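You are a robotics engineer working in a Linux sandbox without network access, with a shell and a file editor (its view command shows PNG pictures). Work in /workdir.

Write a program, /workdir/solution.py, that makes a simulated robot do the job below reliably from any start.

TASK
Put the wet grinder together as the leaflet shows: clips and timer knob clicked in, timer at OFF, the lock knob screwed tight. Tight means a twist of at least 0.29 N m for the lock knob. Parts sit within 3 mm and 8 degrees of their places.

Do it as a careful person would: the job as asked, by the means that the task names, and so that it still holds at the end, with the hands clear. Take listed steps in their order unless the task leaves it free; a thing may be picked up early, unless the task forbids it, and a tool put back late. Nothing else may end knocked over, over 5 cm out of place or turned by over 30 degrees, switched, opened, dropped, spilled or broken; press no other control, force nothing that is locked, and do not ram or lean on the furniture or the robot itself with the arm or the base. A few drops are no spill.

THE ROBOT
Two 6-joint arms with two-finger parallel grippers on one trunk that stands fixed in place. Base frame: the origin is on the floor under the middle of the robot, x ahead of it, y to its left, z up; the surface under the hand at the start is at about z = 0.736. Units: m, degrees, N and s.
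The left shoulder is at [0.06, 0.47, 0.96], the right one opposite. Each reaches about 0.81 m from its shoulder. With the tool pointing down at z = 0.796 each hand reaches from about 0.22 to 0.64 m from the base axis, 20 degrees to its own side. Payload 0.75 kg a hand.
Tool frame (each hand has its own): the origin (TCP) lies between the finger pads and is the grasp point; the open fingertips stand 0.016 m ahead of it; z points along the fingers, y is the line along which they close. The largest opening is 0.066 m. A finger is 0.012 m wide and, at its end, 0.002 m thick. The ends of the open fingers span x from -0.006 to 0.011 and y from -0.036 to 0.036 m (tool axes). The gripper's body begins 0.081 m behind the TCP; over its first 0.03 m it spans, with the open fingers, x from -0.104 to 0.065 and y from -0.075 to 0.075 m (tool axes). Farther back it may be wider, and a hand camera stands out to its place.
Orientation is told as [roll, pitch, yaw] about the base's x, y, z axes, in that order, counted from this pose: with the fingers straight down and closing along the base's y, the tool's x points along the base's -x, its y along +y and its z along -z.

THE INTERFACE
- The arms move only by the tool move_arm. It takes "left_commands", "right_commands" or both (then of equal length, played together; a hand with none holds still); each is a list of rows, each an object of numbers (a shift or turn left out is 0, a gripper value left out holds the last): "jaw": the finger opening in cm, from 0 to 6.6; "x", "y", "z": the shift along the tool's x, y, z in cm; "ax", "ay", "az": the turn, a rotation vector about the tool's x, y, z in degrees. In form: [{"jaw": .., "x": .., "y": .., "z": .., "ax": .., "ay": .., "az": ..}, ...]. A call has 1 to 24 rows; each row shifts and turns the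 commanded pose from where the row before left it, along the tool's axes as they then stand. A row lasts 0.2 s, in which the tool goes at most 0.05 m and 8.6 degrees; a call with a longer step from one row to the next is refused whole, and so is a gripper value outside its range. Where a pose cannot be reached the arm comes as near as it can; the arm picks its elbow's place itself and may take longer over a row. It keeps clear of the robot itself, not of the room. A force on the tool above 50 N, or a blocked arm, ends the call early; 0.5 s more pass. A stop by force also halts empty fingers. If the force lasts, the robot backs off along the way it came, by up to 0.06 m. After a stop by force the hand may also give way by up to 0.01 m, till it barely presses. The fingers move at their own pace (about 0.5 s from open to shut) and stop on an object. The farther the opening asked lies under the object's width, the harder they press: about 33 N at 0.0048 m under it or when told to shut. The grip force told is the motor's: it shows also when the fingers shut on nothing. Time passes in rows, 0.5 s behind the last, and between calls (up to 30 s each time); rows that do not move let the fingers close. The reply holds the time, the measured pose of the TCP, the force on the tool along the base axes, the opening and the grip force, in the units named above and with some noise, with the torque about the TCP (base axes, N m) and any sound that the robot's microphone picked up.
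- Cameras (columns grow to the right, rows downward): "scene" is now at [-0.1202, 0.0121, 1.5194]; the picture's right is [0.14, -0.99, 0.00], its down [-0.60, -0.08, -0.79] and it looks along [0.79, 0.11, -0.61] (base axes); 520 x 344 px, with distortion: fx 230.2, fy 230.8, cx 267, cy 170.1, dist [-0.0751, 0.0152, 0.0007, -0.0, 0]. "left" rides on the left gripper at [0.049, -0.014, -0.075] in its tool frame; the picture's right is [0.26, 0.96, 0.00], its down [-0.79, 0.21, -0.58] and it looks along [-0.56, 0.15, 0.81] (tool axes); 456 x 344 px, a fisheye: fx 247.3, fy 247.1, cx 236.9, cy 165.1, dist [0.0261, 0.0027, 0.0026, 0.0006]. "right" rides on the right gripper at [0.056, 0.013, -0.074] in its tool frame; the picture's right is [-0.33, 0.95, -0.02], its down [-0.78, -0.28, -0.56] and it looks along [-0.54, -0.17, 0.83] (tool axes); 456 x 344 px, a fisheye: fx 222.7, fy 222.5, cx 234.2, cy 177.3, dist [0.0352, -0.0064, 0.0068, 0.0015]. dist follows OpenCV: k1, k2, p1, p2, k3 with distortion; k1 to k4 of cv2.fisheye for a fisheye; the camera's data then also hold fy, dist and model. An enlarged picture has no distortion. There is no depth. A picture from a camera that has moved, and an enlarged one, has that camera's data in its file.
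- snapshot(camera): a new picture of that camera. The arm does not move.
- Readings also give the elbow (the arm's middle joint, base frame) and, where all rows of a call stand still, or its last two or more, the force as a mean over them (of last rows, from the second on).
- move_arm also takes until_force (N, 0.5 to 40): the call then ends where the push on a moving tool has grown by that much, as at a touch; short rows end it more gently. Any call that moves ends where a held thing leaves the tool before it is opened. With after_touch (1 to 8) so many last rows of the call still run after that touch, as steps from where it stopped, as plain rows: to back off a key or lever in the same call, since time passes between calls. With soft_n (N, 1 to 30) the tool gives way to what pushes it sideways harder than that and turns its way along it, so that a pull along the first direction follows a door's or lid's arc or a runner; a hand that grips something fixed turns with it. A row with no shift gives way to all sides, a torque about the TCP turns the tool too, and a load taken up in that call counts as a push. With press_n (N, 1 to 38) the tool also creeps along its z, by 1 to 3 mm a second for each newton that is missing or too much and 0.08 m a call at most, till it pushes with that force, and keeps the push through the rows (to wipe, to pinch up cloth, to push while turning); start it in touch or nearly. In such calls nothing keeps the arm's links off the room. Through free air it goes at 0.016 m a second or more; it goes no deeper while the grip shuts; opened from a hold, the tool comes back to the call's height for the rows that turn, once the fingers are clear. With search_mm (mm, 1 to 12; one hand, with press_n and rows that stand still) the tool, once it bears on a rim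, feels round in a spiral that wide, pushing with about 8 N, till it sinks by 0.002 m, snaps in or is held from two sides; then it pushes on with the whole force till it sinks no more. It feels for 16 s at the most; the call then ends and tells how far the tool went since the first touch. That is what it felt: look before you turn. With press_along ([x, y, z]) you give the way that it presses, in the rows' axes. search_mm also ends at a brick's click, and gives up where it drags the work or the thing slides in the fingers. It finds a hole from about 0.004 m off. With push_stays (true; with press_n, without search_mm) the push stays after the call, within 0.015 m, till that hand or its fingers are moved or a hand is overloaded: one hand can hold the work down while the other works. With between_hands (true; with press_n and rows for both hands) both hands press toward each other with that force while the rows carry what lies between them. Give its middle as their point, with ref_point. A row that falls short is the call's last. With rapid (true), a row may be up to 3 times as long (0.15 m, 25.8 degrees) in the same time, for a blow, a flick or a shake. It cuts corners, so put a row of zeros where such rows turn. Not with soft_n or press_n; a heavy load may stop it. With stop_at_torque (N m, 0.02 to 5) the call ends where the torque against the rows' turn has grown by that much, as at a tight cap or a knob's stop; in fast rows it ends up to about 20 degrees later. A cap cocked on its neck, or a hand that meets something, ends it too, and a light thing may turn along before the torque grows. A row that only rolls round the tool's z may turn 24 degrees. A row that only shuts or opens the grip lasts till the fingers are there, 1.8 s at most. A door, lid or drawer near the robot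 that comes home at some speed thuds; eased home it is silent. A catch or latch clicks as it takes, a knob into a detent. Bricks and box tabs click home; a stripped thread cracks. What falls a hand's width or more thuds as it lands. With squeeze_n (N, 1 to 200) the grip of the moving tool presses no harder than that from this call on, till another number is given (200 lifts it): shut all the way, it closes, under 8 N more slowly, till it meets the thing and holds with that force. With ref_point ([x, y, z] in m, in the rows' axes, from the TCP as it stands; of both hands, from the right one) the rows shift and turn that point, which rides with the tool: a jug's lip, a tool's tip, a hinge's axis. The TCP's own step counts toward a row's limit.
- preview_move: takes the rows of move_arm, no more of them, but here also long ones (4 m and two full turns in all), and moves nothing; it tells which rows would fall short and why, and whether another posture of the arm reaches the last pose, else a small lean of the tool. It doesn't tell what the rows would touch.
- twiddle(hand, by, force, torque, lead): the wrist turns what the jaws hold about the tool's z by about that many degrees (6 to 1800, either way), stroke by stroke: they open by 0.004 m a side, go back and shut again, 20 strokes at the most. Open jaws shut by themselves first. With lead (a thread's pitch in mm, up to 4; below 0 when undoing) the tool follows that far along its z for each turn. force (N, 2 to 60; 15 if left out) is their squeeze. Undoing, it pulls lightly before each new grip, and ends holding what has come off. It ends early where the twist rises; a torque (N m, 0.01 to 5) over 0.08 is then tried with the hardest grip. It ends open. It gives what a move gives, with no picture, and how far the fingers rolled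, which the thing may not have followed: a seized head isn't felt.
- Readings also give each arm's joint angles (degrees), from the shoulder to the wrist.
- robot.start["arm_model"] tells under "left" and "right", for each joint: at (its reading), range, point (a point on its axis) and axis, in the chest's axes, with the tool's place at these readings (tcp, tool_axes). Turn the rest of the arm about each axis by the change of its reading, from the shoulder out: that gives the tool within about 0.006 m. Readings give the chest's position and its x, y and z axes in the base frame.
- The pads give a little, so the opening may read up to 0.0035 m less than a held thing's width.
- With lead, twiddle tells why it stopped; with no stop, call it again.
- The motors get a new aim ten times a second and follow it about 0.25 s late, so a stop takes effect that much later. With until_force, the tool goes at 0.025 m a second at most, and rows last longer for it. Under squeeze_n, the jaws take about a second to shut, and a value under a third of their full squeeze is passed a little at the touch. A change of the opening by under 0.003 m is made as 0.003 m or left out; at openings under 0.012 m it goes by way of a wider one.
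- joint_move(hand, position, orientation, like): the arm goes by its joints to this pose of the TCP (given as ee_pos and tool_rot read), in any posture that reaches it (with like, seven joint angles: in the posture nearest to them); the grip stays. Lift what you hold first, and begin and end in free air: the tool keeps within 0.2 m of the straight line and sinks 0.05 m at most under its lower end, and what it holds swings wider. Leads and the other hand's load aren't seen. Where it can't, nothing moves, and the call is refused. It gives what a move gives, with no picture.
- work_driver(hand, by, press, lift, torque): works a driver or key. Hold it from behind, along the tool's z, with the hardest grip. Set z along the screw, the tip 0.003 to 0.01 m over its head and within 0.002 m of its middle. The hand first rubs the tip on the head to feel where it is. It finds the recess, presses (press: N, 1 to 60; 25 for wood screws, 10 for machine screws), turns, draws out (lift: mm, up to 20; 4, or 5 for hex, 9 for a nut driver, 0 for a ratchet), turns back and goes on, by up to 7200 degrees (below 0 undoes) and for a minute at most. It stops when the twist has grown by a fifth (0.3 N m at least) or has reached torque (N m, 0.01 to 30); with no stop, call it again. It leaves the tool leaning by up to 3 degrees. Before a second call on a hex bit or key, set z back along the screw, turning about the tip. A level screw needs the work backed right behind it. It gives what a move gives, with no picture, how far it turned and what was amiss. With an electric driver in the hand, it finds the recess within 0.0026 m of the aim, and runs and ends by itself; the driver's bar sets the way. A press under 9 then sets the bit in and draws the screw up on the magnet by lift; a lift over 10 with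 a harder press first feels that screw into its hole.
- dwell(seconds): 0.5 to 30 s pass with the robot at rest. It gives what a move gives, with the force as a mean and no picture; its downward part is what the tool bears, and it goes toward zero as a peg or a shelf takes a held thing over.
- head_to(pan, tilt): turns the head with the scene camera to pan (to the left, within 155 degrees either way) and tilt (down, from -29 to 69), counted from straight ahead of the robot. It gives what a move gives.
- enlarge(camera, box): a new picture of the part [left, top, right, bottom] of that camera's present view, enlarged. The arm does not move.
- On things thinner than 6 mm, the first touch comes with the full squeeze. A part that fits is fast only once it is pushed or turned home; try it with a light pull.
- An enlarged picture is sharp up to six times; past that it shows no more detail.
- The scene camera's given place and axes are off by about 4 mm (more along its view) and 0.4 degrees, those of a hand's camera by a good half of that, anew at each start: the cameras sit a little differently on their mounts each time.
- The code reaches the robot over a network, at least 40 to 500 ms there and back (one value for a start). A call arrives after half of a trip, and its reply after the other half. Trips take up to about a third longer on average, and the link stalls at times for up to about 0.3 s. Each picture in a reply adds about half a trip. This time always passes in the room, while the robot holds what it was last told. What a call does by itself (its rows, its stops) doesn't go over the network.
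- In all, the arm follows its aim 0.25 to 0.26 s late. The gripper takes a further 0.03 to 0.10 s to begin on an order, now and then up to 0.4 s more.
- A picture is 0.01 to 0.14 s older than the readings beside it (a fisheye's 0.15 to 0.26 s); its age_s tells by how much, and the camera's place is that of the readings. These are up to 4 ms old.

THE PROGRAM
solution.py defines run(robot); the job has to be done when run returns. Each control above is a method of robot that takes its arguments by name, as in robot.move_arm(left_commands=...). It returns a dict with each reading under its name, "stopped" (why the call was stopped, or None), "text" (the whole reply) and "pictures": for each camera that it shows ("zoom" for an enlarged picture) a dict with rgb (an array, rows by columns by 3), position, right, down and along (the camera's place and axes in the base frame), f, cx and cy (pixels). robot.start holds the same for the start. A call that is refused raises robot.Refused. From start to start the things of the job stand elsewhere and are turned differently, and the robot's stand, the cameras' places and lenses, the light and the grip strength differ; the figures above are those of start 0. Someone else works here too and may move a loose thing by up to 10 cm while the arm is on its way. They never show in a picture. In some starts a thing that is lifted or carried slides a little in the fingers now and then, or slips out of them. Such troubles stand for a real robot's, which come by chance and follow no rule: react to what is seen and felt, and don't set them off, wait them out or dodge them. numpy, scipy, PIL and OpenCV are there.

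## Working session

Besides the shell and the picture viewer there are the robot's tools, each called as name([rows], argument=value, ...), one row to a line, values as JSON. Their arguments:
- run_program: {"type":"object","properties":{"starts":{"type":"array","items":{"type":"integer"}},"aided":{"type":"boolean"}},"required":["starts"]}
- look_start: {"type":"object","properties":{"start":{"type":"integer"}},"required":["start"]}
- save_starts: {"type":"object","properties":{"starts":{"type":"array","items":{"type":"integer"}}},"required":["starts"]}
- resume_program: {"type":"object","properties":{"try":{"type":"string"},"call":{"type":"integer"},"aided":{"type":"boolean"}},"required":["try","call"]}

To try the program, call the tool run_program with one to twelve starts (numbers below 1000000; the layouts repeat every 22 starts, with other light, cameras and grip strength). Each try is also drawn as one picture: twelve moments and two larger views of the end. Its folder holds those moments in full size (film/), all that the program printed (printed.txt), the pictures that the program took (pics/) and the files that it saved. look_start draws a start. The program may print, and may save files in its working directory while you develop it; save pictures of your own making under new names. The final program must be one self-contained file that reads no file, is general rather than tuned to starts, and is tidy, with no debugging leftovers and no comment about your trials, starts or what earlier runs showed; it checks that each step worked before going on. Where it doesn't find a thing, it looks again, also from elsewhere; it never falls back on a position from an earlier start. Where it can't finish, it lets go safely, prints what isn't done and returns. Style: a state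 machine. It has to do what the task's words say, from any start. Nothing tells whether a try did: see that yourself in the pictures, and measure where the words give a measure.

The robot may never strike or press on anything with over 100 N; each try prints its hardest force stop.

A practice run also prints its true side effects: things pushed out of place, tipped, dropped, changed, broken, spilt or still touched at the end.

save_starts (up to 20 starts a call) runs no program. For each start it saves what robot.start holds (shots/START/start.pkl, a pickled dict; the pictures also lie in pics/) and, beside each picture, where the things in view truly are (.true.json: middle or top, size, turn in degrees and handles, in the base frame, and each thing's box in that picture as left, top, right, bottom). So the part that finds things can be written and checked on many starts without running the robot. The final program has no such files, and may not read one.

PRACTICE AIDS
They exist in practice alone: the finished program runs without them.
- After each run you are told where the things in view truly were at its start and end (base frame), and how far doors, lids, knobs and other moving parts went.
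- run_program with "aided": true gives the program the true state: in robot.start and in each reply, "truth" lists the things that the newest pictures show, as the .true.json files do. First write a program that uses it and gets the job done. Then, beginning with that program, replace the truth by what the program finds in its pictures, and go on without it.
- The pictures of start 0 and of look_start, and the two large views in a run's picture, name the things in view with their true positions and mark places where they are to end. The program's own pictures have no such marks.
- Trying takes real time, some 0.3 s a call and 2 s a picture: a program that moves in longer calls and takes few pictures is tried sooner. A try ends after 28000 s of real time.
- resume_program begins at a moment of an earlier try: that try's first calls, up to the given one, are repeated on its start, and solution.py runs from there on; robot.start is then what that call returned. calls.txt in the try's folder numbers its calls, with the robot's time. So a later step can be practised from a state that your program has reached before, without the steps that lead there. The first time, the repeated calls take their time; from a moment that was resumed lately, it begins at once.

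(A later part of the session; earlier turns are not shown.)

```bash
cd /workdir && cat src/40_arm*
```

```text
# ---------------------------------------------------------------- the arms

class Trouble(Exception):
    """A step did not work."""


UPPER_ARM = np.array([0.05955, 0, 0.3])
FOREARM, WRIST = 0.3, 0.1997
LOWEST = np.array([-150, -100, 26, -165, 11, -170]) * DEG  # the wrist stays bent: straight, it may flip
HIGHEST = np.array([150, 68, 150, 165, 122, 170]) * DEG
STIFFNESS = np.array([2.6, 4.6, 4.6, 4.6, 4.6, 4.6]) / DEG  # N m per radian
GENTLE = np.array([1.2, 0.65, 1.0, 3.0, 2.0, 3.0]) * DEG  # the joints' steps per row under a heavy load
LIGHT, HEAVY = 0.2, 0.75  # kg
FINGERS_DOWN = np.diag([-1.0, 1.0, -1.0])


def tool_pose(p, heading, tilt):
    return pose(p, rot_z(heading) @ rot_y(np.pi - tilt))


def forward(q):
    """The tool's pose from the shoulder, and the twists that the joints give it."""
    waist = rot_z(q[0])
    elbow = waist @ rot_y(q[1]) @ UPPER_ARM
    forearm = waist @ rot_y(q[1] + q[2]) @ rot_z(q[3])
    wrist = elbow + FOREARM * forearm[:, 2]
    R = forearm @ rot_y(q[4]) @ rot_z(q[5])
    p = wrist + WRIST * R[:, 2]
    axes = np.array([UP, waist[:, 1], waist[:, 1], forearm[:, 2], forearm[:, 1], R[:, 2]])
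    pivots = np.array([0 * p, 0 * p, elbow, wrist, wrist, wrist])
    return pose(p, R), np.vstack([np.cross(axes, p - pivots).T, axes.T])


def backward(T):
    """Joint angles for any number of tool poses from the shoulder."""
    x, y, z = np.moveaxis(T[..., :3, 3] - WRIST * T[..., :3, 2], -1, 0)
    upper, kink = np.linalg.norm(UPPER_ARM), np.arctan2(UPPER_ARM[0], UPPER_ARM[2])
    bend = np.arccos(np.clip((x * x + y * y + z * z - upper ** 2 - FOREARM ** 2) / (2 * upper * FOREARM), -1, 1))
    q1, q3 = np.arctan2(y, x), bend + kink
    q2 = np.arctan2(np.hypot(x, y), z) - np.arctan2(FOREARM * np.sin(bend), upper + FOREARM * np.cos(bend)) - kink
    c1, s1, c3, s3 = (f(a)[..., None] for a in (q1, q2 + q3) for f in (np.cos, np.sin))
    out, side, up = c1 * T[..., 0, :] + s1 * T[..., 1, :], c1 * T[..., 1, :] - s1 * T[..., 0, :], T[..., 2, :]
    under, along = c3 * out - s3 * up, s3 * out + c3 * up
    q4, q6 = np.arctan2(side[..., 2], under[..., 2]), np.arctan2(along[..., 1], -along[..., 0])
    return np.stack([q1, q2, q3, q4, np.arccos(np.clip(along[..., 2], -1, 1)), q6], -1)


def leeway(q):
    """How far the nearest joint is from the end of its range."""
    return np.minimum(q - LOWEST, HIGHEST - q).min(-1)


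def sag(q, way, load):
    """How far the soft joints come to rest from their aim after moving the given way."""
    weight = 6.1 * np.sin(q[1] + 11.2 * DEG) + 3.7 * np.sin(q[1] + q[2]) + 0.2
    moment = -load * forward(q)[1][2]
    give = np.array([0, 0.175 * weight + 0.15, 0.33, 0, 0.03, 0]) + moment * [0, 2.33, 1.75, 3, 3, 3]
    friction = np.array([0.15, 0.085 * weight + 0.55 + 0.72 * moment[1], 0.43, 0.15, 0.22, 0.22])
    return (give - way * friction) * DEG


def eased(count):
    """Shares of a way for so many rows, slower at both ends."""
    pace = np.minimum(np.minimum(np.arange(count), np.arange(count)[::-1]) + 1, 2.5)
    return np.cumsum(pace) / pace.sum()


class Links(Frame):
    """The arm from shoulder to tool. Its unknowns are the joints' offsets and their give under load."""
    size = 9

    def __init__(self, parent):
        super().__init__(parent=parent)
        self.errors = np.zeros(self.size)
        self.read(np.zeros(6), 0.0)

    @staticmethod
    def bending(q, load):
        """What each unknown adds to the joint angles."""
        levers = -forward(q)[1][2]
        torque = 9.8 * load * levers + [0, 14, 11, 0, 3.5, 0] * levers - [0, 6, 4, 0, 0, 0]
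        return np.c_[np.eye(6), np.diag(torque)[:, [1, 2, 4]]]

    def read(self, q, load):
        self.q, self.effect = q, self.bending(q, load)
        self.nudge(0)

    def basis(self):
        return self.twists

    def nudge(self, change):
        self.errors = self.errors + change
        self.T, twists = forward(self.q + self.effect @ self.errors)
        self.twists = twists @ self.effect


class Arm:
    """One arm: where its hand truly is, and moves that allow for its soft joints."""

    def __init__(self, robot, side, belief):
        self.robot, self.side, self.belief = robot, side, belief
        self.sign = 1 if side == "left" else -1
        self.root = pose((0.06, self.sign * 0.47, 0.96))
        self.shoulder, self.tool, self.hand, self.grip, self.camera = (Frame() for _ in range(5))
        self.links = Links(self.shoulder)
        mount = inverse(self.told_pose(robot.start)) @ camera_pose(robot.start["pictures"][side])
        belief.put(self.shoulder, None, self.root, spread(2.5, 0.2))
        belief.loosen(self.links, np.array([1.0, 1.0, 1.0, 2.0, 2.0, 2.0, 0.1, 0.1, 0.4]) * DEG)
        belief.put(self.tool, self.links, np.eye(4), spread(1.5, (0.7, 0.7, 2.0)))
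        belief.put(self.hand, self.tool, np.eye(4), spread(0.5, 0.12))
        belief.put(self.grip, self.hand, pose(FINGERTIP), spread(0, 0))
        belief.put(self.camera, self.hand, mount, spread(2.3, 0.23))
        self.fingers = [Body(FINGERS[s], parent=self.hand) for s in (-1, 1)]
        self.palm = Body(palm_shape(mount[:3, 3]), parent=self.hand)
        self.held = None
        self.spent = False  # whether the shoulder may be too weak to lift what is held
        self.snapped = False  # whether the last sound of a push fit was that of going home
        self.aim = None  # the pose that the robot was last told, while that is known exactly
        self.bias = np.zeros((3, 6))  # what the joints sag beyond the rule, by their way: none, up, down
        self.take(robot.start)

    # readings

    def told_pose(self, reply):
        R = Rotation.from_euler("xyz", reply[self.side + "_tool_rot"], degrees=True).as_matrix()
        return pose(reply[self.side + "_ee_pos"], R @ FINGERS_DOWN)

    @property
    def load(self):
        return self.held.mass if self.held else 0.0

    @property
    def stretched(self):
        """Below this angle of the elbow, it strains the arm when shoulder and elbow work against each other."""
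        return (55 + 12 * self.load) * DEG

    def take(self, reply):
        q = np.radians(reply[self.side + "_joint angles"])[[0, 1, 3, 4, 5, 6]]
        q[[0, 3, 5]] *= -self.sign
        T, twists = forward(q)
        scaled = twists / spread(1, 1)[:, None]
        miss = difference(self.told_pose(reply), self.root @ T) / spread(1, 1)
        self.q = q + np.linalg.solve(scaled.T @ scaled + np.eye(6) / DEG ** 2, scaled.T @ miss)
        keep = np.exp(-np.abs(self.q - self.links.q).max() / (15 * DEG))
        self.links.read(self.q, self.load)
        self.hand.T = nudged(np.eye(4), keep * difference(self.hand.T, np.eye(4)))
        self.belief.loosen(self.hand, spread(0.6, 0.15) * (1 + self.load) * np.sqrt(1 - keep ** 2), keep)
        self.reply, self.width = reply, reply[self.side + "_gripper_width"]
        self.force, self.torque = np.array(reply[self.side + "_contact_force"]), np.array(reply[self.side + "_moment"])
        for finger, s in zip(self.fingers, (-1, 1)):
            finger.T = pose((0, s * self.width / 2, 0))

    def joints(self, poses):
        """The joint readings at which the hand truly has these poses."""
        T = inverse(self.shoulder.T) @ poses @ inverse(self.tool.T @ self.hand.T)
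        q = backward(T)
        return q - (self.links.bending(q, self.load) if q.ndim == 1 else self.links.effect) @ self.links.errors

    def pose_at(self, q):
        return self.shoulder.T @ forward(q + self.links.effect @ self.links.errors)[0] @ self.tool.T @ self.hand.T

    def tip(self, T):
        """Where the fingertips are, or what they hold, when the hand has a pose."""
        return apply(T, self.held.seen_from(self.hand)[:3, 3] if self.held else FINGERTIP)

    def leaning(self, point, angle):
        """The turn about a point that leans a hand toward the shoulder."""
        return about(point, rotation(angle * unit(np.cross(point - self.root[:3, 3], UP))))

    def leaned(self, T, elbow=LOWEST[2], shoulder=np.inf):
        """The pose, leaned about its tip as far as the arm's length demands."""
        lean = self.leaning(self.tip(T), 0.3 * DEG)
        for _ in range(100):
            q = self.joints(T)
            if q[2] > elbow and (q[1] < shoulder or q[2] > self.stretched):
                break
            T = lean @ T
        return T

    def above(self, T, height):
        """The pose raised, and leaned so far that the shoulder goes up with a stretched elbow, or stays where it is if spent."""
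        if self.held and self.spent:
            return self.spared(self.leaned(shifted(T, height * UP), 28 * DEG), 5 * height)
        shoulder = self.joints(T)[1] - 0.5 * height if height > MM else np.inf
        return self.leaned(shifted(T, height * UP), 28 * DEG, shoulder)

    def spared(self, T, more=0.0):
        """The pose, leaned outward a little about a weighty load so that the shoulder need not lift it."""
        lean = self.leaning(self.tip(T), -0.1 * DEG)
        for _ in range(int(10 + 30 * self.load + 10 * more / DEG) * (self.load > LIGHT)):
            q = self.joints(T)
            if q[1] > self.q[1] or q[2] < 28 * DEG:
                break
            T = lean @ T
        return T

    def swayed(self, T, shift):
        """The pose with its tip shifted; under a weighty load, by the wrist alone."""
        wrist = apply(T, -WRIST * UP)
        lever = self.tip(T) - wrist
        return about(wrist, rotation(np.cross(lever, shift) / (lever @ lever))) @ T if self.load > LIGHT else shifted(T, shift)

    # commands

    def jump(self, q):
        """Goes to a posture by a move that tells the robot its aim anew."""
        aim = self.root @ forward(q)[0]
        angles = Rotation.from_matrix(aim[:3, :3] @ FINGERS_DOWN).as_euler("xyz", degrees=True)
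        self.aim, like = None, np.degrees(np.insert(q * [-self.sign, 1, 1, -self.sign, 1, -self.sign], 2, 0))
        self.take(self.robot.joint_move(hand=self.side, position=aim[:3, 3].tolist(), orientation=angles.tolist(),
                                        like=like.tolist()))
        self.check_stop()
        self.aim = aim

    def check_stop(self):
        if self.reply["stopped"] or "out of reach" in self.reply["text"]:
            raise Trouble(f"the {self.side} arm was stopped: {self.reply['stopped'] or 'out of reach'}")

    def rows_to(self, aim, least):
        twist = difference(aim, self.aim)
        count = int(max(np.linalg.norm(twist[:3]) / 0.049, np.linalg.norm(twist[3:]) / (8.5 * DEG), least)) + 1
        rows = []
        for _ in range(count):
            step = self.aim[:3, :3].T @ twist.reshape(2, 3).T / count
            rows.append(dict(zip(("x", "y", "z", "ax", "ay", "az"), np.r_[step[:, 0] * 100, step[:, 1] / DEG].tolist())))
            self.aim = nudged(self.aim, twist / count)
        return rows

    def send(self, rows, **how):
        aim, self.aim = self.aim, None
        for k in range(0, len(rows), 24):
            self.take(self.robot.move_arm(**{self.side + "_commands": rows[k:k + 24]}, **how))
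            for sound in re.findall(r"\b(snap|pop)\b", self.reply["text"].partition("heard")[2]):
                self.snapped = sound == "snap"
            self.check_stop()
        self.aim = aim

    def aim_for(self, q, way, force=0.0):
        torque = np.broadcast_to(force, 3) @ forward(q)[1][:3]
        return q - sag(q, way, self.load) - self.bias[way, range(6)] + (torque + 0.16 * way * np.abs(torque)) / STIFFNESS

    def follow(self, postures, force=0.0, jaw=None, jaw_row=0, free=True, gentle=False, **how):
        """Goes through joint postures, one for each row, pushing with a force on top of carrying the load.

        Where the way was free, the miss at its end corrects later moves.
        """
        rows, last, way = [], self.q, np.zeros(6, int)
        if self.aim is None:
            self.jump(self.aim_for(last, way))
        for q, push in zip(postures, np.broadcast_to(force, (len(postures), 3))):
            moving = np.abs(q - last) > np.array([0.03, 0.08, 0.08, 0.15, 0.1, 0.2]) * DEG
            least = np.abs((q - last) / GENTLE).max() * (gentle or self.load > HEAVY)
            way, last = np.where(moving, np.sign(q - last).astype(int), way), np.where(moving, q, last)
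            rows += self.rows_to(self.root @ forward(self.aim_for(q, way, push))[0], least)
        if jaw is not None:
            rows[jaw_row]["jaw"] = float(np.clip(jaw * 100, 0, 6.6))
        self.send(rows, **how)
        if free:
            miss = np.clip(self.q - postures[-1], -0.6 * DEG, 0.6 * DEG)
            self.bias += 0.25 * miss * np.where(np.array([0, 1, -1])[:, None] == way, 1, 0.4)

    def line(self, goal, step):
        """Postures along the straight way of the hand to a pose."""
        twist = difference(goal, self.hand.world)
        count = int(max(np.linalg.norm(twist[:3]) / step, np.linalg.norm(twist[3:]) / (6 * DEG)) + 1.9)
        return np.array([self.joints(nudged(self.hand.world, share * twist)) for share in eased(count)])

    def slide(self, goal, step=12 * MM, **how):
        self.trace(self.line(goal, step), **how)

    def trace(self, postures, **how):
        if leeway(postures).min() < -3 * DEG or np.abs(np.diff(np.vstack([self.q, postures]), axis=0)).max() > 1.5:
            raise Trouble(f"the {self.side} arm does not reach that far")
        self.follow(postures, **how)

    def push(self, postures, force, **how):
        """Moves in touch with something; a stop by force or torque only ends the move."""
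        try:
            self.trace(postures, force=force, free=False, **how)
        except Trouble as trouble:
            note(str(trouble)[:80])
            if self.aim is not None:
                raise

    def relax(self, **how):
        self.follow(np.array([self.q] * 2), free=False, **how)

    def set_jaw(self, width, **how):
        self.send([{"jaw": float(np.clip(width * 100, 0, 6.6))}], **how)

    def cloud(self, width):
        """Points on the hand at an opening, and the room that each needs."""
        points = np.vstack([FINGERS[s].cloud(5 * MM) + [0, s * width / 2, 0] for s in (-1, 1)]
                           + [self.palm.shape.cloud(11 * MM)])
        return points, MM + 0.1 * (FINGERTIP[2] - points[:, 2])
```

```bash
cd /workdir && cat src/30_vision*; cat dev/dbg.py dev/skip.py dev/hook.py
```

```text
# ---------------------------------------------------------------- frames, pictures and the belief about them

class Frame:
    """A pose in its parent frame, or in the world if it has none."""
    size = 6

    def __init__(self, T=None, parent=None):
        self.T = np.eye(4) if T is None else T
        self.parent = parent

    @property
    def world(self):
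        return self.T if self.parent is None else self.parent.world @ self.T

    @property
    def at(self):
        return self.world[:3, 3]

    def chain(self):
        return [self] + (self.parent.chain() if self.parent else [])

    def seen_from(self, other):
        return inverse(other.world) @ self.world

    def basis(self):
        """The twists that the frame's unknowns give it."""
        return np.eye(6)

    def nudge(self, change):
        self.T = nudged(self.T, change)


class Body(Frame):
    name = ""

    def __init__(self, shape, T=None, parent=None):
        super().__init__(T, parent)
        self.shape, self.scale = shape, 1.0

    def point(self, local):
        return apply(self.world, np.asarray(local) * self.scale)

    def local(self, points):
        return apply(inverse(self.world), points) / self.scale

    def sized(self, T):
        """Poses from the catalogue, at this body's size."""
        T = np.array(T)
        T[..., :3, 3] *= self.scale
        return T

    @property
    def middle(self):
        return self.point(self.shape.middle)

    def distance(self, points, limit):
        """Signed distances of points from the body, up to a limit."""
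        local = self.local(points)
        near = (np.abs(local - self.shape.middle) < self.shape.half + limit).all(-1)
        distance = np.full(near.shape, limit)
        if near.any():
            distance[near] = np.minimum(self.shape.distance(local[near]) * self.scale, limit)
        return distance

    def hides(self, points, eye):
        return self.shape.hides(self.local(points), self.local(eye))


class Part(Body):
    def __init__(self, kind):
        super().__init__(kind.shape)
        self.kind, self.name, self.mass = kind, kind.name, kind.mass
        self.found = self.handled = self.fast = False
        self.done = kind.name == "base"
        self.seat = None
        self.last_seen = []

    def lose(self):
        self.found, self.last_seen = self.done, [self.at] + self.last_seen[:1]

    def offset(self, place):
        """The twist that takes a place to the part, in the axes of the place's parent."""
        T = self.seen_from(place.parent) @ self.sized(self.kind.alike)
        return difference(T[(T[:, :3, :3] * place.T[:3, :3]).sum((1, 2)).argmax()], place.T)

    def seated(self):
        """Whether it is in its place, though perhaps not yet pressed or screwed home."""
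        play = 8 if self.name == "drum" else 3.5
        return bool(self.seat) and (np.abs(self.offset(self.seat)) < spread((play, play, max(play, self.kind.proud + 0.5)), 6)).all()

    @property
    def entry(self):
        return self.kind.entry * self.scale

    def cloud(self):
        return self.shape.cloud(float(np.clip(self.shape.reach / 14, 2 * MM, 12 * MM))) * self.scale

    def resting(self, spot, R):
        """Its pose when it lies, turned by R, with its middle over a spot of the ground."""
        p = spot - R @ self.shape.middle * self.scale
        p[2] = spot[2] - (self.cloud() @ R[2]).min()
        return pose(p, R)


def camera_pose(picture):
    u, _, vt = np.linalg.svd(np.array([picture["right"], picture["down"], picture["along"]]).T)
    return pose(picture["position"], u @ vt)


def doubled(normals):
    x, y = normals[..., 0], normals[..., 1]
    return np.stack([x * x - y * y, 2 * x * y], -1)


def sample(image, uv):
    flat = np.asarray(uv, np.float32).reshape(-1, 2)
    grid = np.resize(flat, (len(flat) // 512 + 1, 512, 2))
    values = cv2.remap(image, grid, None, cv2.INTER_LINEAR, borderMode=cv2.BORDER_REPLICATE)
    return values.reshape(-1, *image.shape[2:])[:len(flat)].reshape(uv.shape[:-1] + image.shape[2:])


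class View:
    """A picture with its lens and the frame of its camera."""

    def __init__(self, picture, camera):
        self.camera = camera
        self.rgb = cv2.GaussianBlur(np.asarray(picture["rgb"], np.float32), (0, 0), 0.8)
        self.size = np.array(self.rgb.shape[1::-1])
        self.focus = np.array([picture["f"], picture.get("fy", picture["f"])])
        self.centre = np.array([picture["cx"], picture["cy"]]) - 0.5
        self.lens, self.dist = picture.get("model"), picture.get("dist")
        tone = np.log(self.rgb + 25)
        self.tone = tone + 0.7 * (tone - tone.mean(2, keepdims=True))
        self.fields = {}

    def pixels(self, seen):
        """Picture positions of points that are given in the camera's axes."""
        if self.lens == "fisheye":
            r = np.hypot(seen[..., :1], seen[..., 1:2]) + 1e-12
            a = np.minimum(np.arctan2(r, seen[..., 2:]), 1.5)
            flat = seen[..., :2] * (a / r * np.polyval(np.r_[self.dist[::-1], 1], a * a))
        else:
            flat = seen[..., :2] / np.maximum(seen[..., 2:], 1e-3)
            if self.lens:
                k1, k2, p1, p2, k3 = self.dist
                x, y = flat[..., 0], flat[..., 1]
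                rr = x * x + y * y
                gain = 1 + rr * (k1 + rr * (k2 + rr * k3))
                flat = np.stack([x * gain + 2 * p1 * x * y + p2 * (rr + 2 * x * x),
                                 y * gain + 2 * p2 * x * y + p1 * (rr + 2 * y * y)], -1)
        return flat * self.focus + self.centre

    def project(self, points):
        return self.pixels(apply(inverse(self.camera.world), points))

    def shows(self, uv, margin=3):
        inside = ((uv > margin) & (uv < self.size - 1 - margin)).all(-1)
        if self.lens == "fisheye":
            inside &= (((uv - self.centre) / self.focus) ** 2).sum(-1) < 1.04
        return inside

    def pixel_size(self, point):
        return np.linalg.norm(point - self.camera.at) / self.focus[0]

    def field(self, blur):
        """Edge directions as doubled angles, with a length near 1 on clear edges."""
        if blur not in self.fields:
            gx, gy = (cv2.Scharr(self.tone, -1, *d) / 32 for d in ((1, 0), (0, 1)))
            xx, yy, xy = (gx * gx).sum(2), (gy * gy).sum(2), (gx * gy).sum(2)
            field = np.dstack([xx - yy, 2 * xy]) / (xx + yy + 0.04 ** 2)[..., None]
            self.fields[blur] = cv2.GaussianBlur(field, (0, 0), blur) if blur else field
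        return self.fields[blur]

    def unhidden(self, points, bodies):
        keep, eye = self.shows(self.project(points)), self.camera.at
        for body in bodies:
            if keep.any():
                keep[keep] = ~body.hides(points[keep], eye)
        return keep

    def outline(self, body, others=(), gap=3.0):
        """The body's visible edge points (own axes), their picture positions and their normals there."""
        every = max(1, round(gap * self.pixel_size(body.middle) / Shape.SPACING))
        points, along, lifted = body.shape.outline(body.local(self.camera.at), every)
        keep = self.unhidden(body.point(lifted), [other for other in others if other is not body])
        points, along = points[keep], along[keep]
        uv = self.project(body.point(points))
        run = unit(self.project(body.point(points + 0.1 * MM * along)) - uv)
        return points, uv, run[:, ::-1] * [1, -1]

    def colours(self, part, others):
        """The picture's colours at the points of a part that show."""
        points, eye = part.cloud() / part.scale, part.local(self.camera.at)
        points = part.point(points[~part.shape.hides(points + MM * unit(eye - points), eye)])
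        return sample(self.rgb, self.project(points[self.unhidden(points, [other for other in others if other is not part])]))

    def agreement(self, uv, normals, blur=0):
        return (sample(self.field(blur), uv) * doubled(normals)).sum(-1)

    def best_shift(self, uv, normals, span, blur):
        """The shift in pixels at which an outline fits best, and its score there."""
        corner = np.floor(uv.min(0)).astype(int)
        cell = np.round(uv - corner).astype(int)
        w, h = cell.max(0) + 1
        stamp = np.zeros((h, w, 2), np.float32)
        np.add.at(stamp, (cell[:, 1], cell[:, 0]), doubled(normals) / (len(uv) + 10))
        move = np.float32([[1, 0, span - corner[0]], [0, 1, span - corner[1]]])
        area = cv2.warpAffine(self.field(blur), move, (w + 2 * span, h + 2 * span), flags=cv2.INTER_NEAREST)
        _, score, _, spot = cv2.minMaxLoc(cv2.matchTemplate(area, stamp, cv2.TM_CCORR))
        return np.array(spot) - span, score

    def crossings(self, uv, normals, span):
        """Offsets and weights of the three clearest edges along each normal."""
        steps = np.arange(-span - 1.5, span + 1.6, 0.5)
        line = uv[:, None] + steps[:, None] * normals[:, None]
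        side = (normals[:, ::-1] * [1, -1])[:, None]
        tone = sum(sample(self.tone, line + k * side) for k in (-1.3, 0, 1.3)) / 3
        slope = np.linalg.norm(tone[:, 2:] - tone[:, :-2], axis=2)
        a, b, c = slope[:, :-2], slope[:, 1:-1], slope[:, 2:]
        offset = steps[2:-2] + 0.25 * (a - c) / np.minimum(a - 2 * b + c, -1e-9)
        aligned = self.agreement(line[:, 2:-2], normals[:, None])
        weight = np.where((b >= a) & (b > c) & (aligned > 0.1), aligned * b / (b + 0.05), 0)
        best = np.argsort(-weight, axis=1)[:, :3]
        return np.take_along_axis(offset, best, 1), np.take_along_axis(weight, best, 1)


class Match:
    """The edges that a picture shows within a span (pixels) of a body's outline."""

    def __init__(self, view, body, others, span):
        self.view, self.body, self.span = view, body, span
        self.points, self.uv, self.normals = view.outline(body, others)
        self.count = len(self.points)
        self.offsets, self.weights = view.crossings(self.uv, self.normals, np.ceil(span))
        self.score = view.agreement(self.uv, self.normals).sum() / (self.count + 1)

    def gaps(self):
        """How far each point now lies from its likeliest edge, and the weight of that measurement."""
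        moved = self.view.project(self.body.point(self.points)) - self.uv
        gaps = self.offsets - (moved * self.normals).sum(1)[:, None]
        trust = self.weights / (1 + (gaps / (0.6 * self.span)) ** 2) ** 2
        pick = np.arange(self.count), trust.argmax(1)
        noise = np.hypot(0.5, 0.25 * MM / self.view.pixel_size(self.body.middle))
        return gaps[pick], trust[pick] / noise ** 2 / (1 + trust[pick].sum() / 30)

    def evidence(self, flow):
        """What the gaps tell of the body's motion, given that blur and shadows make an outline a little too large or small."""
        gaps, weights = self.gaps()
        stiffness, force = (flow.T * weights) @ flow, (gaps * weights) @ flow
        swelling = stiffness[6] / (stiffness[6, 6] + (self.body.shape.reach / (0.25 * MM)) ** 2)
        return stiffness - np.outer(swelling, stiffness[6]), force - swelling * force[6]


class Belief:
    """One Gaussian over the size of the parts and the poses of all uncertain frames."""

    def __init__(self):
        self.scale = 1.0
        self.cov = np.array([[0.025 ** 2]])
        self.slots = {}

    def remember(self):
        return self.scale, self.cov.copy(), dict(self.slots), [(f, dict(vars(f))) for f in self.slots]

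    def recall(self, memory):
        self.scale, self.cov, self.slots = memory[0], memory[1].copy(), dict(memory[2])
        for frame, values in memory[3]:
            vars(frame).update(values)

    def loosen(self, frame, deviations, keep=1.0):
        """Adds uncertainty to a frame, keeping the given share of what it had."""
        if frame not in self.slots:
            self.slots[frame] = slice(len(self.cov), len(self.cov) + frame.size)
            self.cov = np.pad(self.cov, (0, frame.size))
        slot = self.slots[frame]
        self.cov[slot] *= keep
        self.cov[:, slot] *= keep
        self.cov[slot, slot] += np.diag(deviations ** 2)

    def put(self, frame, parent, T, deviations):
        """Gives a frame a new pose in a parent, unrelated to what was believed of it."""
        frame.parent, frame.T = parent, T
        self.loosen(frame, deviations, keep=0)
        self.nudge(np.zeros(len(self.cov)))

    def nudge(self, change):
        self.scale *= np.exp(change[0])
        for frame, slot in self.slots.items():
            frame.nudge(change[slot])
            if isinstance(frame, Part):
                frame.scale = self.scale

    def motion(self, frame, other):
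        """How the unknowns shift, turn and grow a frame against another, in the world's axes."""
        motion = np.zeros((7, len(self.cov)))
        motion[6, 0] = isinstance(frame, Part)
        for sign, end in ((1, frame), (-1, other)):
            for link in end.chain():
                if link in self.slots:
                    axes = link.parent.world[:3, :3] if link.parent else np.eye(3)
                    shift, turn = axes @ link.basis().reshape(2, 3, -1)
                    shift = shift + np.cross(turn.T, frame.at - link.at).T
                    motion[:6, self.slots[link]] += sign * np.vstack([shift, turn])
        return motion

    @staticmethod
    def flow(view, body, points, normals):
        """How far edge points move along their normals as the body shifts, turns and grows."""
        world = body.point(points)
        uv = view.project(world + 1e-5 * np.eye(4, 3)[:, None])
        pull = ((uv[:3] - uv[3]) * normals).sum(2).T / 1e-5
        return np.c_[pull, np.cross(world - body.at, pull), (pull * (world - body.at)).sum(1)]

    def sweep(self, view, bodies, others):
        """Tries the three most uncertain ways in which the outlines can move; gives the best change."""
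        outlines = [(body, *view.outline(body, others)) for body in bodies]
        flow = np.vstack([self.flow(view, body, p, n) @ self.motion(body, view.camera) for body, p, _, n in outlines])
        if len(flow) < 8:
            return np.zeros(len(self.cov))
        some = slice(None, None, len(flow) // 220 + 1)
        flow = flow[some] / np.sqrt(len(flow[some]))
        variances, modes = np.linalg.eigh(flow @ self.cov @ flow.T)
        sigmas = np.sqrt(np.abs(variances[-3:])) + 1e-6
        ways = self.cov @ flow.T @ modes[:, -3:] / sigmas ** 2
        step = max(1.5, np.prod(5 * sigmas + 2) ** (1 / 3) / 22)
        grid = np.stack(np.meshgrid(*[step * np.arange(-n, n + 1) for n in (2.7 * sigmas / step).round()]), -1).reshape(-1, 3)
        points, drift = [], []
        for body, p, _, _ in outlines:
            twist, arm = (self.motion(body, view.camera) @ ways).T, (body.point(p) - body.at)[:, None]
            points.append(body.point(p))
            drift.append(twist[:, :3] + np.cross(twist[:, 3:6], arm) + twist[:, 6:] * arm)
        uv = view.project(np.vstack(points)[some] + np.einsum("gk,nkd->gnd", grid, np.vstack(drift)[some]))
        normals = np.vstack([o[3] for o in outlines])[some]
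        score = (view.agreement(uv, normals, round(step)) * view.shows(uv)).mean(1)
        return ways @ grid[np.argmax(score * np.exp(-0.015 * ((grid / sigmas) ** 2).sum(1)))]

    def fit(self, pairs, others, spans, start=None):
        """Updates the belief until, for each pair of view and body, the outline lies on the picture's edges."""
        state = np.zeros(len(self.cov)) if start is None else start
        self.nudge(state)
        for span in spans:
            matches = [Match(view, body, others, span) for view, body in pairs]
            used = [(m, self.motion(m.body, m.view.camera), self.flow(m.view, m.body, m.points, m.normals))
                    for m in matches if m.count > 3]
            for _ in range(3):
                information, pull = np.zeros_like(self.cov), np.zeros_like(state)
                for match, motion, flow in used:
                    stiffness, force = match.evidence(flow)
                    information += motion.T @ stiffness @ motion
                    pull += force @ motion
                damping = np.eye(len(state)) + self.cov @ information
                change = np.linalg.solve(damping, self.cov @ (pull + information @ state)) - state
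                self.nudge(change)
                state = state + change
        cov = np.linalg.solve(damping, self.cov)
        self.cov = (cov + cov.T) / 2
        return matches

    def observe(self, view, bodies, others, groups):
        """Fits the bodies that show in a picture, leaving out those that are not where they were believed to be.

        The coarse search goes by the given groups of bodies, which move independently. Gives the matches by body.
        """
        shown = [body for body in bodies if len(view.outline(body, others)[0]) >= 10]
        if not shown:
            return {}
        memory = self.remember()
        groups = [[body for body in group if body in shown] for group in groups]
        start = sum(self.sweep(view, group, others) for group in list(filter(None, groups)) or [shown])
        matches = {m.body: m for m in self.fit([(view, body) for body in shown], others, (6, 4, 2.5, 2), start)}
        sound = [body for body in shown if matches[body].score > SEEN]
        if len(sound) < len(shown):
            self.recall(memory)
            if sound:
                matches.update({m.body: m for m in self.fit([(view, b) for b in sound], others, (6, 4, 2.5, 2), start)})
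        return matches


SEEN = 0.27  # the share of an outline that must lie on edges
class Proxy:
    def __init__(s,robot): s.r=robot;s.n=0;s.t=0;s.truth=None;s.log=[]
    def __getstate__(s): return dict(n=s.n,t=s.t,truth=None,log=[])
    def __setstate__(s,d): s.__dict__.update(d)
    def __getattr__(s,k):
        a=getattr(s.__dict__['r'],k)
        if k in('start','Refused'): return a
        def f(**kw):
            s.n+=1;r=a(**kw);s.t=r.get('time_s',s.t)
            if r.get('pictures'): s.truth=r.get('truth')
            s.log.append((s.n,k,kw,{x:y for x,y in r.items() if x!='pictures'}))
            x=[l for l in r['text'].splitlines() if any(w in l.lower() for w in('sound','heard','click','thud','crack'))]
            if x: note('SOUND',x)
            return r
        return f
PX=None;LOGF=None;NP=[0];JOB=None
def note(*w):
    print('%d %.0fs'%(PX.n,PX.t),*[np.round(x,1 if np.abs(x).max()>.9 else 3).tolist() if isinstance(x,(np.ndarray,float)) else x for x in w],file=LOGF,flush=True)
_ob=Belief.observe
def _observe(self,view,bodies,others,*a,**k):
    m=_ob(self,view,bodies,others,*a,**k);p=JOB.todo[0] if JOB.todo else None
    cv2.imwrite('v%03d.jpg'%PX.n,overlay(view,list(m)+(JOB.arm.fingers if JOB.arm else []),others,label=' '*22+'%s %s'%(JOB.now,p and p.name)))
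    pickle.dump(dict(lens={k:v for k,v in vars(view).items() if k in('focus','centre','lens','dist')},cam=view.camera.world,scale=self.scale,truth=PX.truth,state=JOB.now,side=JOB.arm and JOB.arm.side,hand=JOB.arm and JOB.arm.hand.world,width=JOB.arm and JOB.arm.width,
        bodies=[(JOB.scene.parts.index(b),b.name,b.world,getattr(b.parent,'name','grip'),m[b].score if b in m else None) for b in bodies]),open('w%03d.pkl'%PX.n,'wb'))
    s=' '.join('%s:%.2f/%d'%(b.name[:4],x.score,x.count) for b,x in m.items() if b in(p,JOB.scene.base,JOB.scene.cradle) or x.score<.4)
    e=''
    for b in m:
        T=[b.middle-t['centre'] for t in PX.truth or [] if TRUE.get(t['name'])==b.name]
        if T and b in(p,JOB.scene.base): e+=' %s%s'%(b.name[:4],(min(T,key=np.linalg.norm)*1000).round(1).tolist())
    note('  look',len(m),s,e);return m
Belief.observe=_observe
class Done(Exception): pass
def tr(name,near):
    return min([t for t in PX.truth if TRUE.get(t['name'])==name],key=lambda t:np.linalg.norm(near-t['centre']))
def save(self,name):
    class Pk(pickle.Pickler):
        def persistent_id(s,o):
            if isinstance(o,type) and globals().get(o.__name__) is o and o.__module__==Job.__module__: return o.__name__
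            return SHAPES.get(id(o))
    with open('ck_%03d_%s_%s.pkl'%(PX.n,self.now,name.split()[0]),'wb') as f: Pk(f).dump(self)
def _step(self,state):
    self.now=state.__name__;name=self.todo[0].name if self.todo else '-'
    note('==',self.now,name,'cpu %.0f'%time.process_time())
    save(self,name)
    if STOP(self.now,name): raise Done
    try: return state()
    except Trouble as t: note('TROUBLE',t);raise
Job.step=_step
View.__getstate__=lambda s:{k:v for k,v in vars(s).items() if k not in('rgb','tone','fields','raw')}
KINDS=catalogue();catalogue=lambda:KINDS
SHAPES={**{id(k):('kind',i) for i,k in enumerate(KINDS)},**{id(k.shape):('shape',i) for i,k in enumerate(KINDS)},**{id(v):('finger',i) for i,v in FINGERS.items()}}
STOP=lambda state,part:False
RESUME=None;AFTER=None
def unpickle(path):
    class Up(pickle.Unpickler):
        def persistent_load(s,i): return globals()[i] if isinstance(i,str) else FINGERS[i[1]] if i[0]=='finger' else KINDS[i[1]] if i[0]=='kind' else KINDS[i[1]].shape
    J=Up(open(path,'rb')).load();J.planner.fouling={}
    if hasattr(J,'upright') and not hasattr(J,'drag'):
        J.stage=J.choose;J.drag=12.;J.rounds=J.presses=0;J.bearing=J.upright;J.scene.sides={a:J.scene.table.at+(.57,a.sign*.29,0) for a in J.arms}
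        for p in J.scene.parts: p.done=p not in J.todo;p.fast=False
        for a in J.arms: a.snapped=False;J.scene.eyes[a].palette=Palette()
    return J
def run(robot):
    global PX,LOGF,JOB
    LOGF=open('log.txt','w')
    try:
        if RESUME and robot.start.get('time_s',1)>0:
            JOB=unpickle(RESUME);PX=JOB.robot;PX.r=robot
            AFTER(JOB) if AFTER else JOB.run(getattr(JOB,JOB.now))
        else:
            pickle.dump(robot.start,open('start.pkl','wb'));PX=Proxy(robot);JOB=Job(PX);JOB.run()
    except Done: pass
    except Exception: print(traceback.format_exc()[-900:])
    save(JOB,'END');pickle.dump(PX.log,open('calls.pkl','wb'));print('left:',[p.name for p in JOB.todo][:1])
Arm.spent=False;Part.handled=False;Planner.failed=[]
PATIENCE=4
_fin=Job.finish
def finish(self):
    if self.todo and self.part.name not in('coupling','drum','cradle') and not (self.arm and self.arm.held):
        note('SKIP',self.part.name);print('SKIP',self.part.name);self.todo.pop(0);self.setbacks=self.rounds=self.presses=0;return self.choose
    _fin(self)
Job.finish=finish
import pickle,time,os,sys,traceback
np.set_printoptions(suppress=True,linewidth=200,precision=3)
def overlay(view,bodies,others,k=1.5,label=''):
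    im=cv2.resize(cv2.cvtColor(view.raw,cv2.COLOR_RGB2BGR),None,fx=k,fy=k,interpolation=cv2.INTER_CUBIC)
    for b in bodies:
        _,uv,n=view.outline(b,others,gap=2.5)
        if len(uv):
            for p,s in zip((uv+.5)*k-.5,view.agreement(uv,n)): cv2.circle(im,(int(p[0]*8),int(p[1]*8)),6,(0,255,0) if s>.3 else (255,0,255),-1,cv2.LINE_AA,3)
    cv2.putText(im,label,(2,14),0,.5,(0,0,0),3);cv2.putText(im,label,(2,14),0,.5,(0,255,255))
    return im
_vi=View.__init__
def _vinit(self,picture,camera): _vi(self,picture,camera);self.raw=np.asarray(picture['rgb'],np.uint8)
View.__init__=_vinit
TRUE={'grinder motor base':'base','drive coupling':'coupling','grinder drum':'drum','seal collar':'collar','roller cradle':'cradle','roller stone':'stone','batter wiper':'wiper','thrust washer':'washer','drum cover':'cover','axle clip':'clip','lock knob':'lock knob','timer knob':'timer knob','pressure sleeve':'sleeve'}
```

```bash
cd /workdir && cat src/20_models*; cat tools/l.sh; ls; ls runs 2>/dev/null | tail -12
```

```text
# ---------------------------------------------------------------- the gripper

FINGERTIP = np.array([2.3, 0, 17.1]) * MM
WIDEST = 66 * MM

FINGERS = {s: Shape(loft((17.1, -2.6, 7.2, s * 0.2, s * 1.4), (-35, -21.2, 17.3, s * 5.5, s * 24.7)),
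                    loft((-35, -21.2, 17.3, s * 5.5, s * 24.7), (-62, -31, 20, s * 6.5, s * 24.7),
                         (-78, -31, 20, s * 6.5, s * 24.7), drawn=False),
                    Round(6.2, 24.7, 22, at=(12.9, 0, -62.7), axes=rot_x(-s * np.pi / 2), drawn=False))
           for s in (-1, 1)}


def palm_shape(camera):
    """The gripper behind its fingers, with the hand camera that stands out to the given place."""
    x, y, z = camera / MM
    bracket = loft((-92, -106, -100, -24, 24), (-108, -114, -56, -24, 24), (-140, -114, -30, -24, 24), drawn=False)
    return Shape(bracket, *[box(*sides, drawn=False) for sides in (
        (-40, 24, -76, 76, -108, -81), (-60, 30, -30, 30, -160, -108), (-40, 40, -45, 45, -240, -160),
        (24, x + 12, y - 12, y + 12, z - 24, z + 8))])


DECK = Shape(box(-300, 185, -620, 620, 400, 845, drawn=False))


# ---------------------------------------------------------------- the grinder

BASE_TOP, SHAFT_TIP, BOARD = 81.8, 215.7, 10.0
SHAFT = np.outer(np.arange(SHAFT_TIP - 3, BASE_TOP, -8), UP) * MM
STUB = (-120.2, -63.4, BASE_TOP)
DRUM_FLOOR = 13.0
TOPS = {"base": BASE_TOP, "drum": DRUM_FLOOR, "cover": 9.0}  # the levels on parts at which other things can lie
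ACROSS = rot_y(np.pi / 2)


def base_shape():
    return Shape(cushion(-155.3, 112.3, 117.5, 41, [(57.5, 0), (78, 0), (79.9, 0.5), (81.3, 1.9), (BASE_TOP, 3.8)]),
                 cushion(-157.7, 114.7, 120, 43.5, [(0, 0), (55, 0)], drawn=False),
                 Round(BASE_TOP, 200, 5.6), Round(200, 202.6, 5.6, 3.5), Round(202.6, SHAFT_TIP - 1.2, 3.5),
                 Round(SHAFT_TIP - 1.2, SHAFT_TIP, 3.5, 2.5),
                 Round(0, 0.5, 7.3, at=STUB), Round(0.5, 8.3, 2.7, at=STUB), Round(8.3, 9.3, 2.7, 1.7, at=STUB))


def drum_shape():
    return Shape(Round(0, DRUM_FLOOR, 93.7, bore=6.8), Round(DRUM_FLOOR, 86, 93.7, bore=90.9), 
                 Round(86, 88, 95.7, bore=90.9), Round(DRUM_FLOOR, 47.5, 11.9, bore=6.8))


def cradle_shape():
    solids = [box(-14.5, 14.5, -14.5, 14.5, 38, 43.5), Round(43.5, 63, 12.6, bore=6.2)]
    for s in (-1, 1):
        y = s * 45.2
        solids += [box(-76, 76, s * 30.2, s * 35.2, 0, 6.9), box(-11.6, 11.6, s * 35.2, s * 55.8, 0, 6.9),
                   loft((6.9, -5.8, 5.8, y - 3.9, y + 3.9), (30.6, -5.8, 5.8, y - 3.9, y + 3.9),
                        (32.3, -5.1, 5.1, y - 3.1, y + 3.1))]
        for x0, x1, top in ((s * 70.3, s * 76, 37.8), (s * 14.5, s * 20.2, 43.5)):
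            prong = [(5.4, 6.9), (5.4, top - 4), (6.6, top), (13.5, top), (18.9, 6.9)]
            solids += [box(x0, x1, -30.2, 30.2, 0, 6.9), box(x0, x1, -5.4, 5.4, 6.9, 12.8)]
            solids += [Block([(x, t * y, z) for x in (x0, x1) for y, z in prong]) for t in (-1, 1)]
    return Shape(*solids)


def stone_shape():
    return Shape(Round(-19.8, 19.8, 27.9, axes=ACROSS), Round(-22.1, -19.8, 25.6, 27.9, axes=ACROSS),
                 Round(19.8, 22.1, 27.9, 25.6, axes=ACROSS), Round(-30, 30, 4.8, axes=ACROSS))


def clip_shape():
    return Shape(box(-4.6, 4.6, -12.4, 12.4, 11.6, 22.8),
                 loft((0, -2.4, 2.4, -4.1, 4.1), (1.5, -2.4, 2.4, -5, 5), (11.6, -2.4, 2.4, -5, 5)))


def wiper_shape():
    return Shape(box(-8.1, -4.1, -10, 10, 0, 42.1), box(4.1, 8.1, -10, 10, 0, 42.1),
                 box(-4.1, 4.1, -10, -6.1, 0, 42.1), box(-4.1, 4.1, 6.1, 10, 0, 42.1),
                 box(8.1, 42, -1.7, 1.7, 0, 33.9), box(8.1, 24, -7.5, 7.5, 0, 2.5))


def lock_shape():
    return Shape(Round(0, 14.7, 10.7), Round(14.7, 26.2, 19.6), Round(26.2, 28, 19.6, 13.8))


def cover_shape():
    return Shape(Round(0, 6.5, 89, bore=86, drawn=False), Round(6.5, 9, 96.2, bore=23.4), Round(9, 25, 26.5, bore=23.4))


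def timer_shape():
    return Shape(Round(0, 10.4, 16.8), box(-15.4, 15.4, -5.3, 5.3, 10.4, 24.2), box(2.7, 13.5, -1.3, 1.3, 24.2, 24.4))


def ring_shape(radius, height):
    return Shape(Round(0, height, radius, bore=6.5))


class Hold:
    """The pose of a hand on a part: the fingers close on a point and lean about the line along which they close."""

    def __init__(self, point, width, lean, across=0, depth=5.5, cost=0.0):
        R = rot_z(across * DEG) @ rot_y(np.pi - lean * DEG)
        beyond = max(3.0, depth - 4 * abs(np.sin(lean * DEG))) * MM
        self.point, self.width = np.array(point) * MM, width * MM
        self.T = pose(self.point + R @ (beyond * UP - FINGERTIP), R)
        self.cost = cost + (lean / 40) ** 2


def holds(point, width, lean, step=5, **how):
    return [Hold(point, width, a, **how) for a in np.arange(-lean, lean + 1, step)]


def clip_holds():
    """Holds on the ends of a clip's head; the slanting ones stay clear of what the clip may lie on."""
    slanting = [(a, np.cos(a * DEG), np.sin(a * DEG)) for a in (*range(8, 33, 4), *range(50, 131, 10))]
    return holds((0, 0, 19.5), 24.9, 16, 4, depth=4.5) + [
        Hold((s * (min(3.6 - 4.9 * abs(cos), 2.6) - 3 * sin), 0, 17.2 + 3.8 * cos), 24.9, s * a, depth=3,
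             cost=20 * (a > 32))
        for a, cos, sin in slanting for s in (-1, 1)]


CLIP_PRESSES = [Hold((np.clip(a, -3, 3), 0, 27.6), 0, a, depth=3, cost=(a / 4) ** 2) for a in range(-8, 9, 2)]
KNOB_PRESSES = [Hold((0, 0, 31), 0, a, across, depth=3) for a in range(-40, 41, 10) for across in range(0, 360, 30)]


def turns(count, about_axis=rot_z):
    return [pose(R=about_axis(2 * np.pi * k / count)) for k in range(count)]


def place(x, y, z, yaw=0):
    return pose(np.array([x, y, z]) * MM, rot_z(yaw * DEG))


class Kind:
    """What is known of a kind of part before it is seen.

    alike: turns that leave it unchanged; rests: its other ways of lying; on, seats: where it belongs;
    entry: the height (mm) over its seat at which it first meets what takes it;
    slack: the height (mm) from which it slides home by itself;
    proud: how high (mm) it may stand before it is pressed or screwed home; mass: in kg.
    """

    def __init__(self, name, shape, colour, alike, grips=(), on=None, seats=(), entry=0.0, rests=(), slack=0.0, proud=0.0,
                 mass=0.02):
        self.name, self.shape, self.colour, self.alike = name, shape, colour, np.array(alike)
        self.holds, self.on, self.seats, self.entry, self.mass = list(grips), on, seats, entry * MM, mass
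        self.rests, self.slack, self.proud = [np.eye(3)] + list(rests), slack * MM, proud

    def period(self, rest):
        """The turn about the vertical, in degrees, after which it lies as before."""
        return next(a for a in (10, 180, 360) if np.isclose(rest @ self.alike[:, :3, :3], rot_z(a * DEG) @ rest).all((1, 2)).any())


def ring(name, colour, radius, height, level, grip, rests=()):
    return Kind(name, ring_shape(radius, height), colour, turns(36) + [about(height / 2 * MM * UP, rot_x(np.pi)) @ T for T in turns(36)],
                holds((0, 0, grip), 2 * radius, 60 if not rests else 90), "base", [place(0, 0, level)],
                SHAFT_TIP - level, rests)


def catalogue():
    """The kinds of parts in the order of the leaflet."""
    sideways = [rot_x(np.pi / 2), rot_x(-np.pi / 2)]
    return [
        Kind("base", base_shape(), "white", turns(1), 
             [h for a in range(0, 360, 15) for h in holds((0, 0, BASE_TOP + 18), 11.2, 70, across=a, depth=14)], mass=2.5),
        ring("coupling", "dark", 25.6, 11.5, BASE_TOP, 8.0),
        Kind("drum", drum_shape(), "grey", turns(36), holds((0, 0, 41), 23.8, 40, 2.5, depth=10), "base",
             [place(0, 0, 93.3)], SHAFT_TIP - 93.3, mass=1.4),
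        ring("collar", "blue", 11.5, 9.5, 141, 7.5),
        Kind("cradle", cradle_shape(), "white", turns(2),
             [h for a in range(0, 180, 10) for h in holds((0, 0, 55), 25.2, 50, across=a, depth=7)], "base",
             [place(0, 0, 114.1, 90)], SHAFT_TIP - 150.5, mass=0.1),
        Kind("stone", stone_shape(), "grey", [a @ b for a in turns(2) for b in turns(90, rot_x)],
             holds((0, 0, 0), 55.8, 27, 3, depth=7), "cradle", [place(44.2, 0, 20), place(-44.2, 0, 20, 180)], 29,
             slack=10, mass=0.42),
        Kind("clip", clip_shape(), "yellow", turns(2), clip_holds(), "cradle",
             [place(73, 0, 26.4), place(-73, 0, 26.4, 180)], 12, [ACROSS, rot_x(np.pi)], proud=4.5),
        Kind("wiper", wiper_shape(), "green", turns(1),
             [h for a in (0, 180) for h in holds((0, 0, 34), 20, 50, across=a, depth=9)], "cradle",
             [place(0, 45.2, 6.9, 90), place(0, -45.2, 6.9, -90)], 26, sideways + [rot_y(-np.pi / 2)], 10),
        ring("sleeve", "grey", 10.5, 19.2, 177.3, 12, [ACROSS]),
        ring("washer", "yellow", 16.2, 8.6, 196.5, 7.2),
        Kind("lock knob", lock_shape(), "dark", turns(36), holds((0, 0, 20), 39.2, 45, depth=7), "base",
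             [place(0, 0, 205.1)], SHAFT_TIP - 205.1, proud=9),
        Kind("cover", cover_shape(), "white", turns(36), holds((0, 0, 18.5), 53, 50, depth=7), "base",
             [place(0, 0, 175)], 48, mass=0.1),
        Kind("timer knob", timer_shape(), "red", turns(1),
             [h for a in (0, 180) for h in holds((0, 0, 19), 10.6, 60, across=a)]
             + [h for a in (90, 270) for h in holds((0, 0, 19), 31, 60, across=a, cost=0.5)], "base",
             [place(STUB[0], STUB[1], BASE_TOP + 2.4)], 7, proud=4.5),
    ]
# compact log of a run (default: newest)
for d in $(ls -d /workdir/runs/${1:-$(ls /workdir/runs | tail -1 | cut -c1-3)}*); do echo "## $(basename $d)"; grep -v "${2:-==\|look\|align\|width\|press\|at grip\|mass}" $d/log.txt | cut -c1-${3:-130}; done
dev
pics
runs
shots
solution.py
src
start0
tools
042_start8
042_start9
043_start1
043_start10
043_start11
043_start2
043_start22
043_start3
043_start4
043_start6
043_start7
043_start8
```

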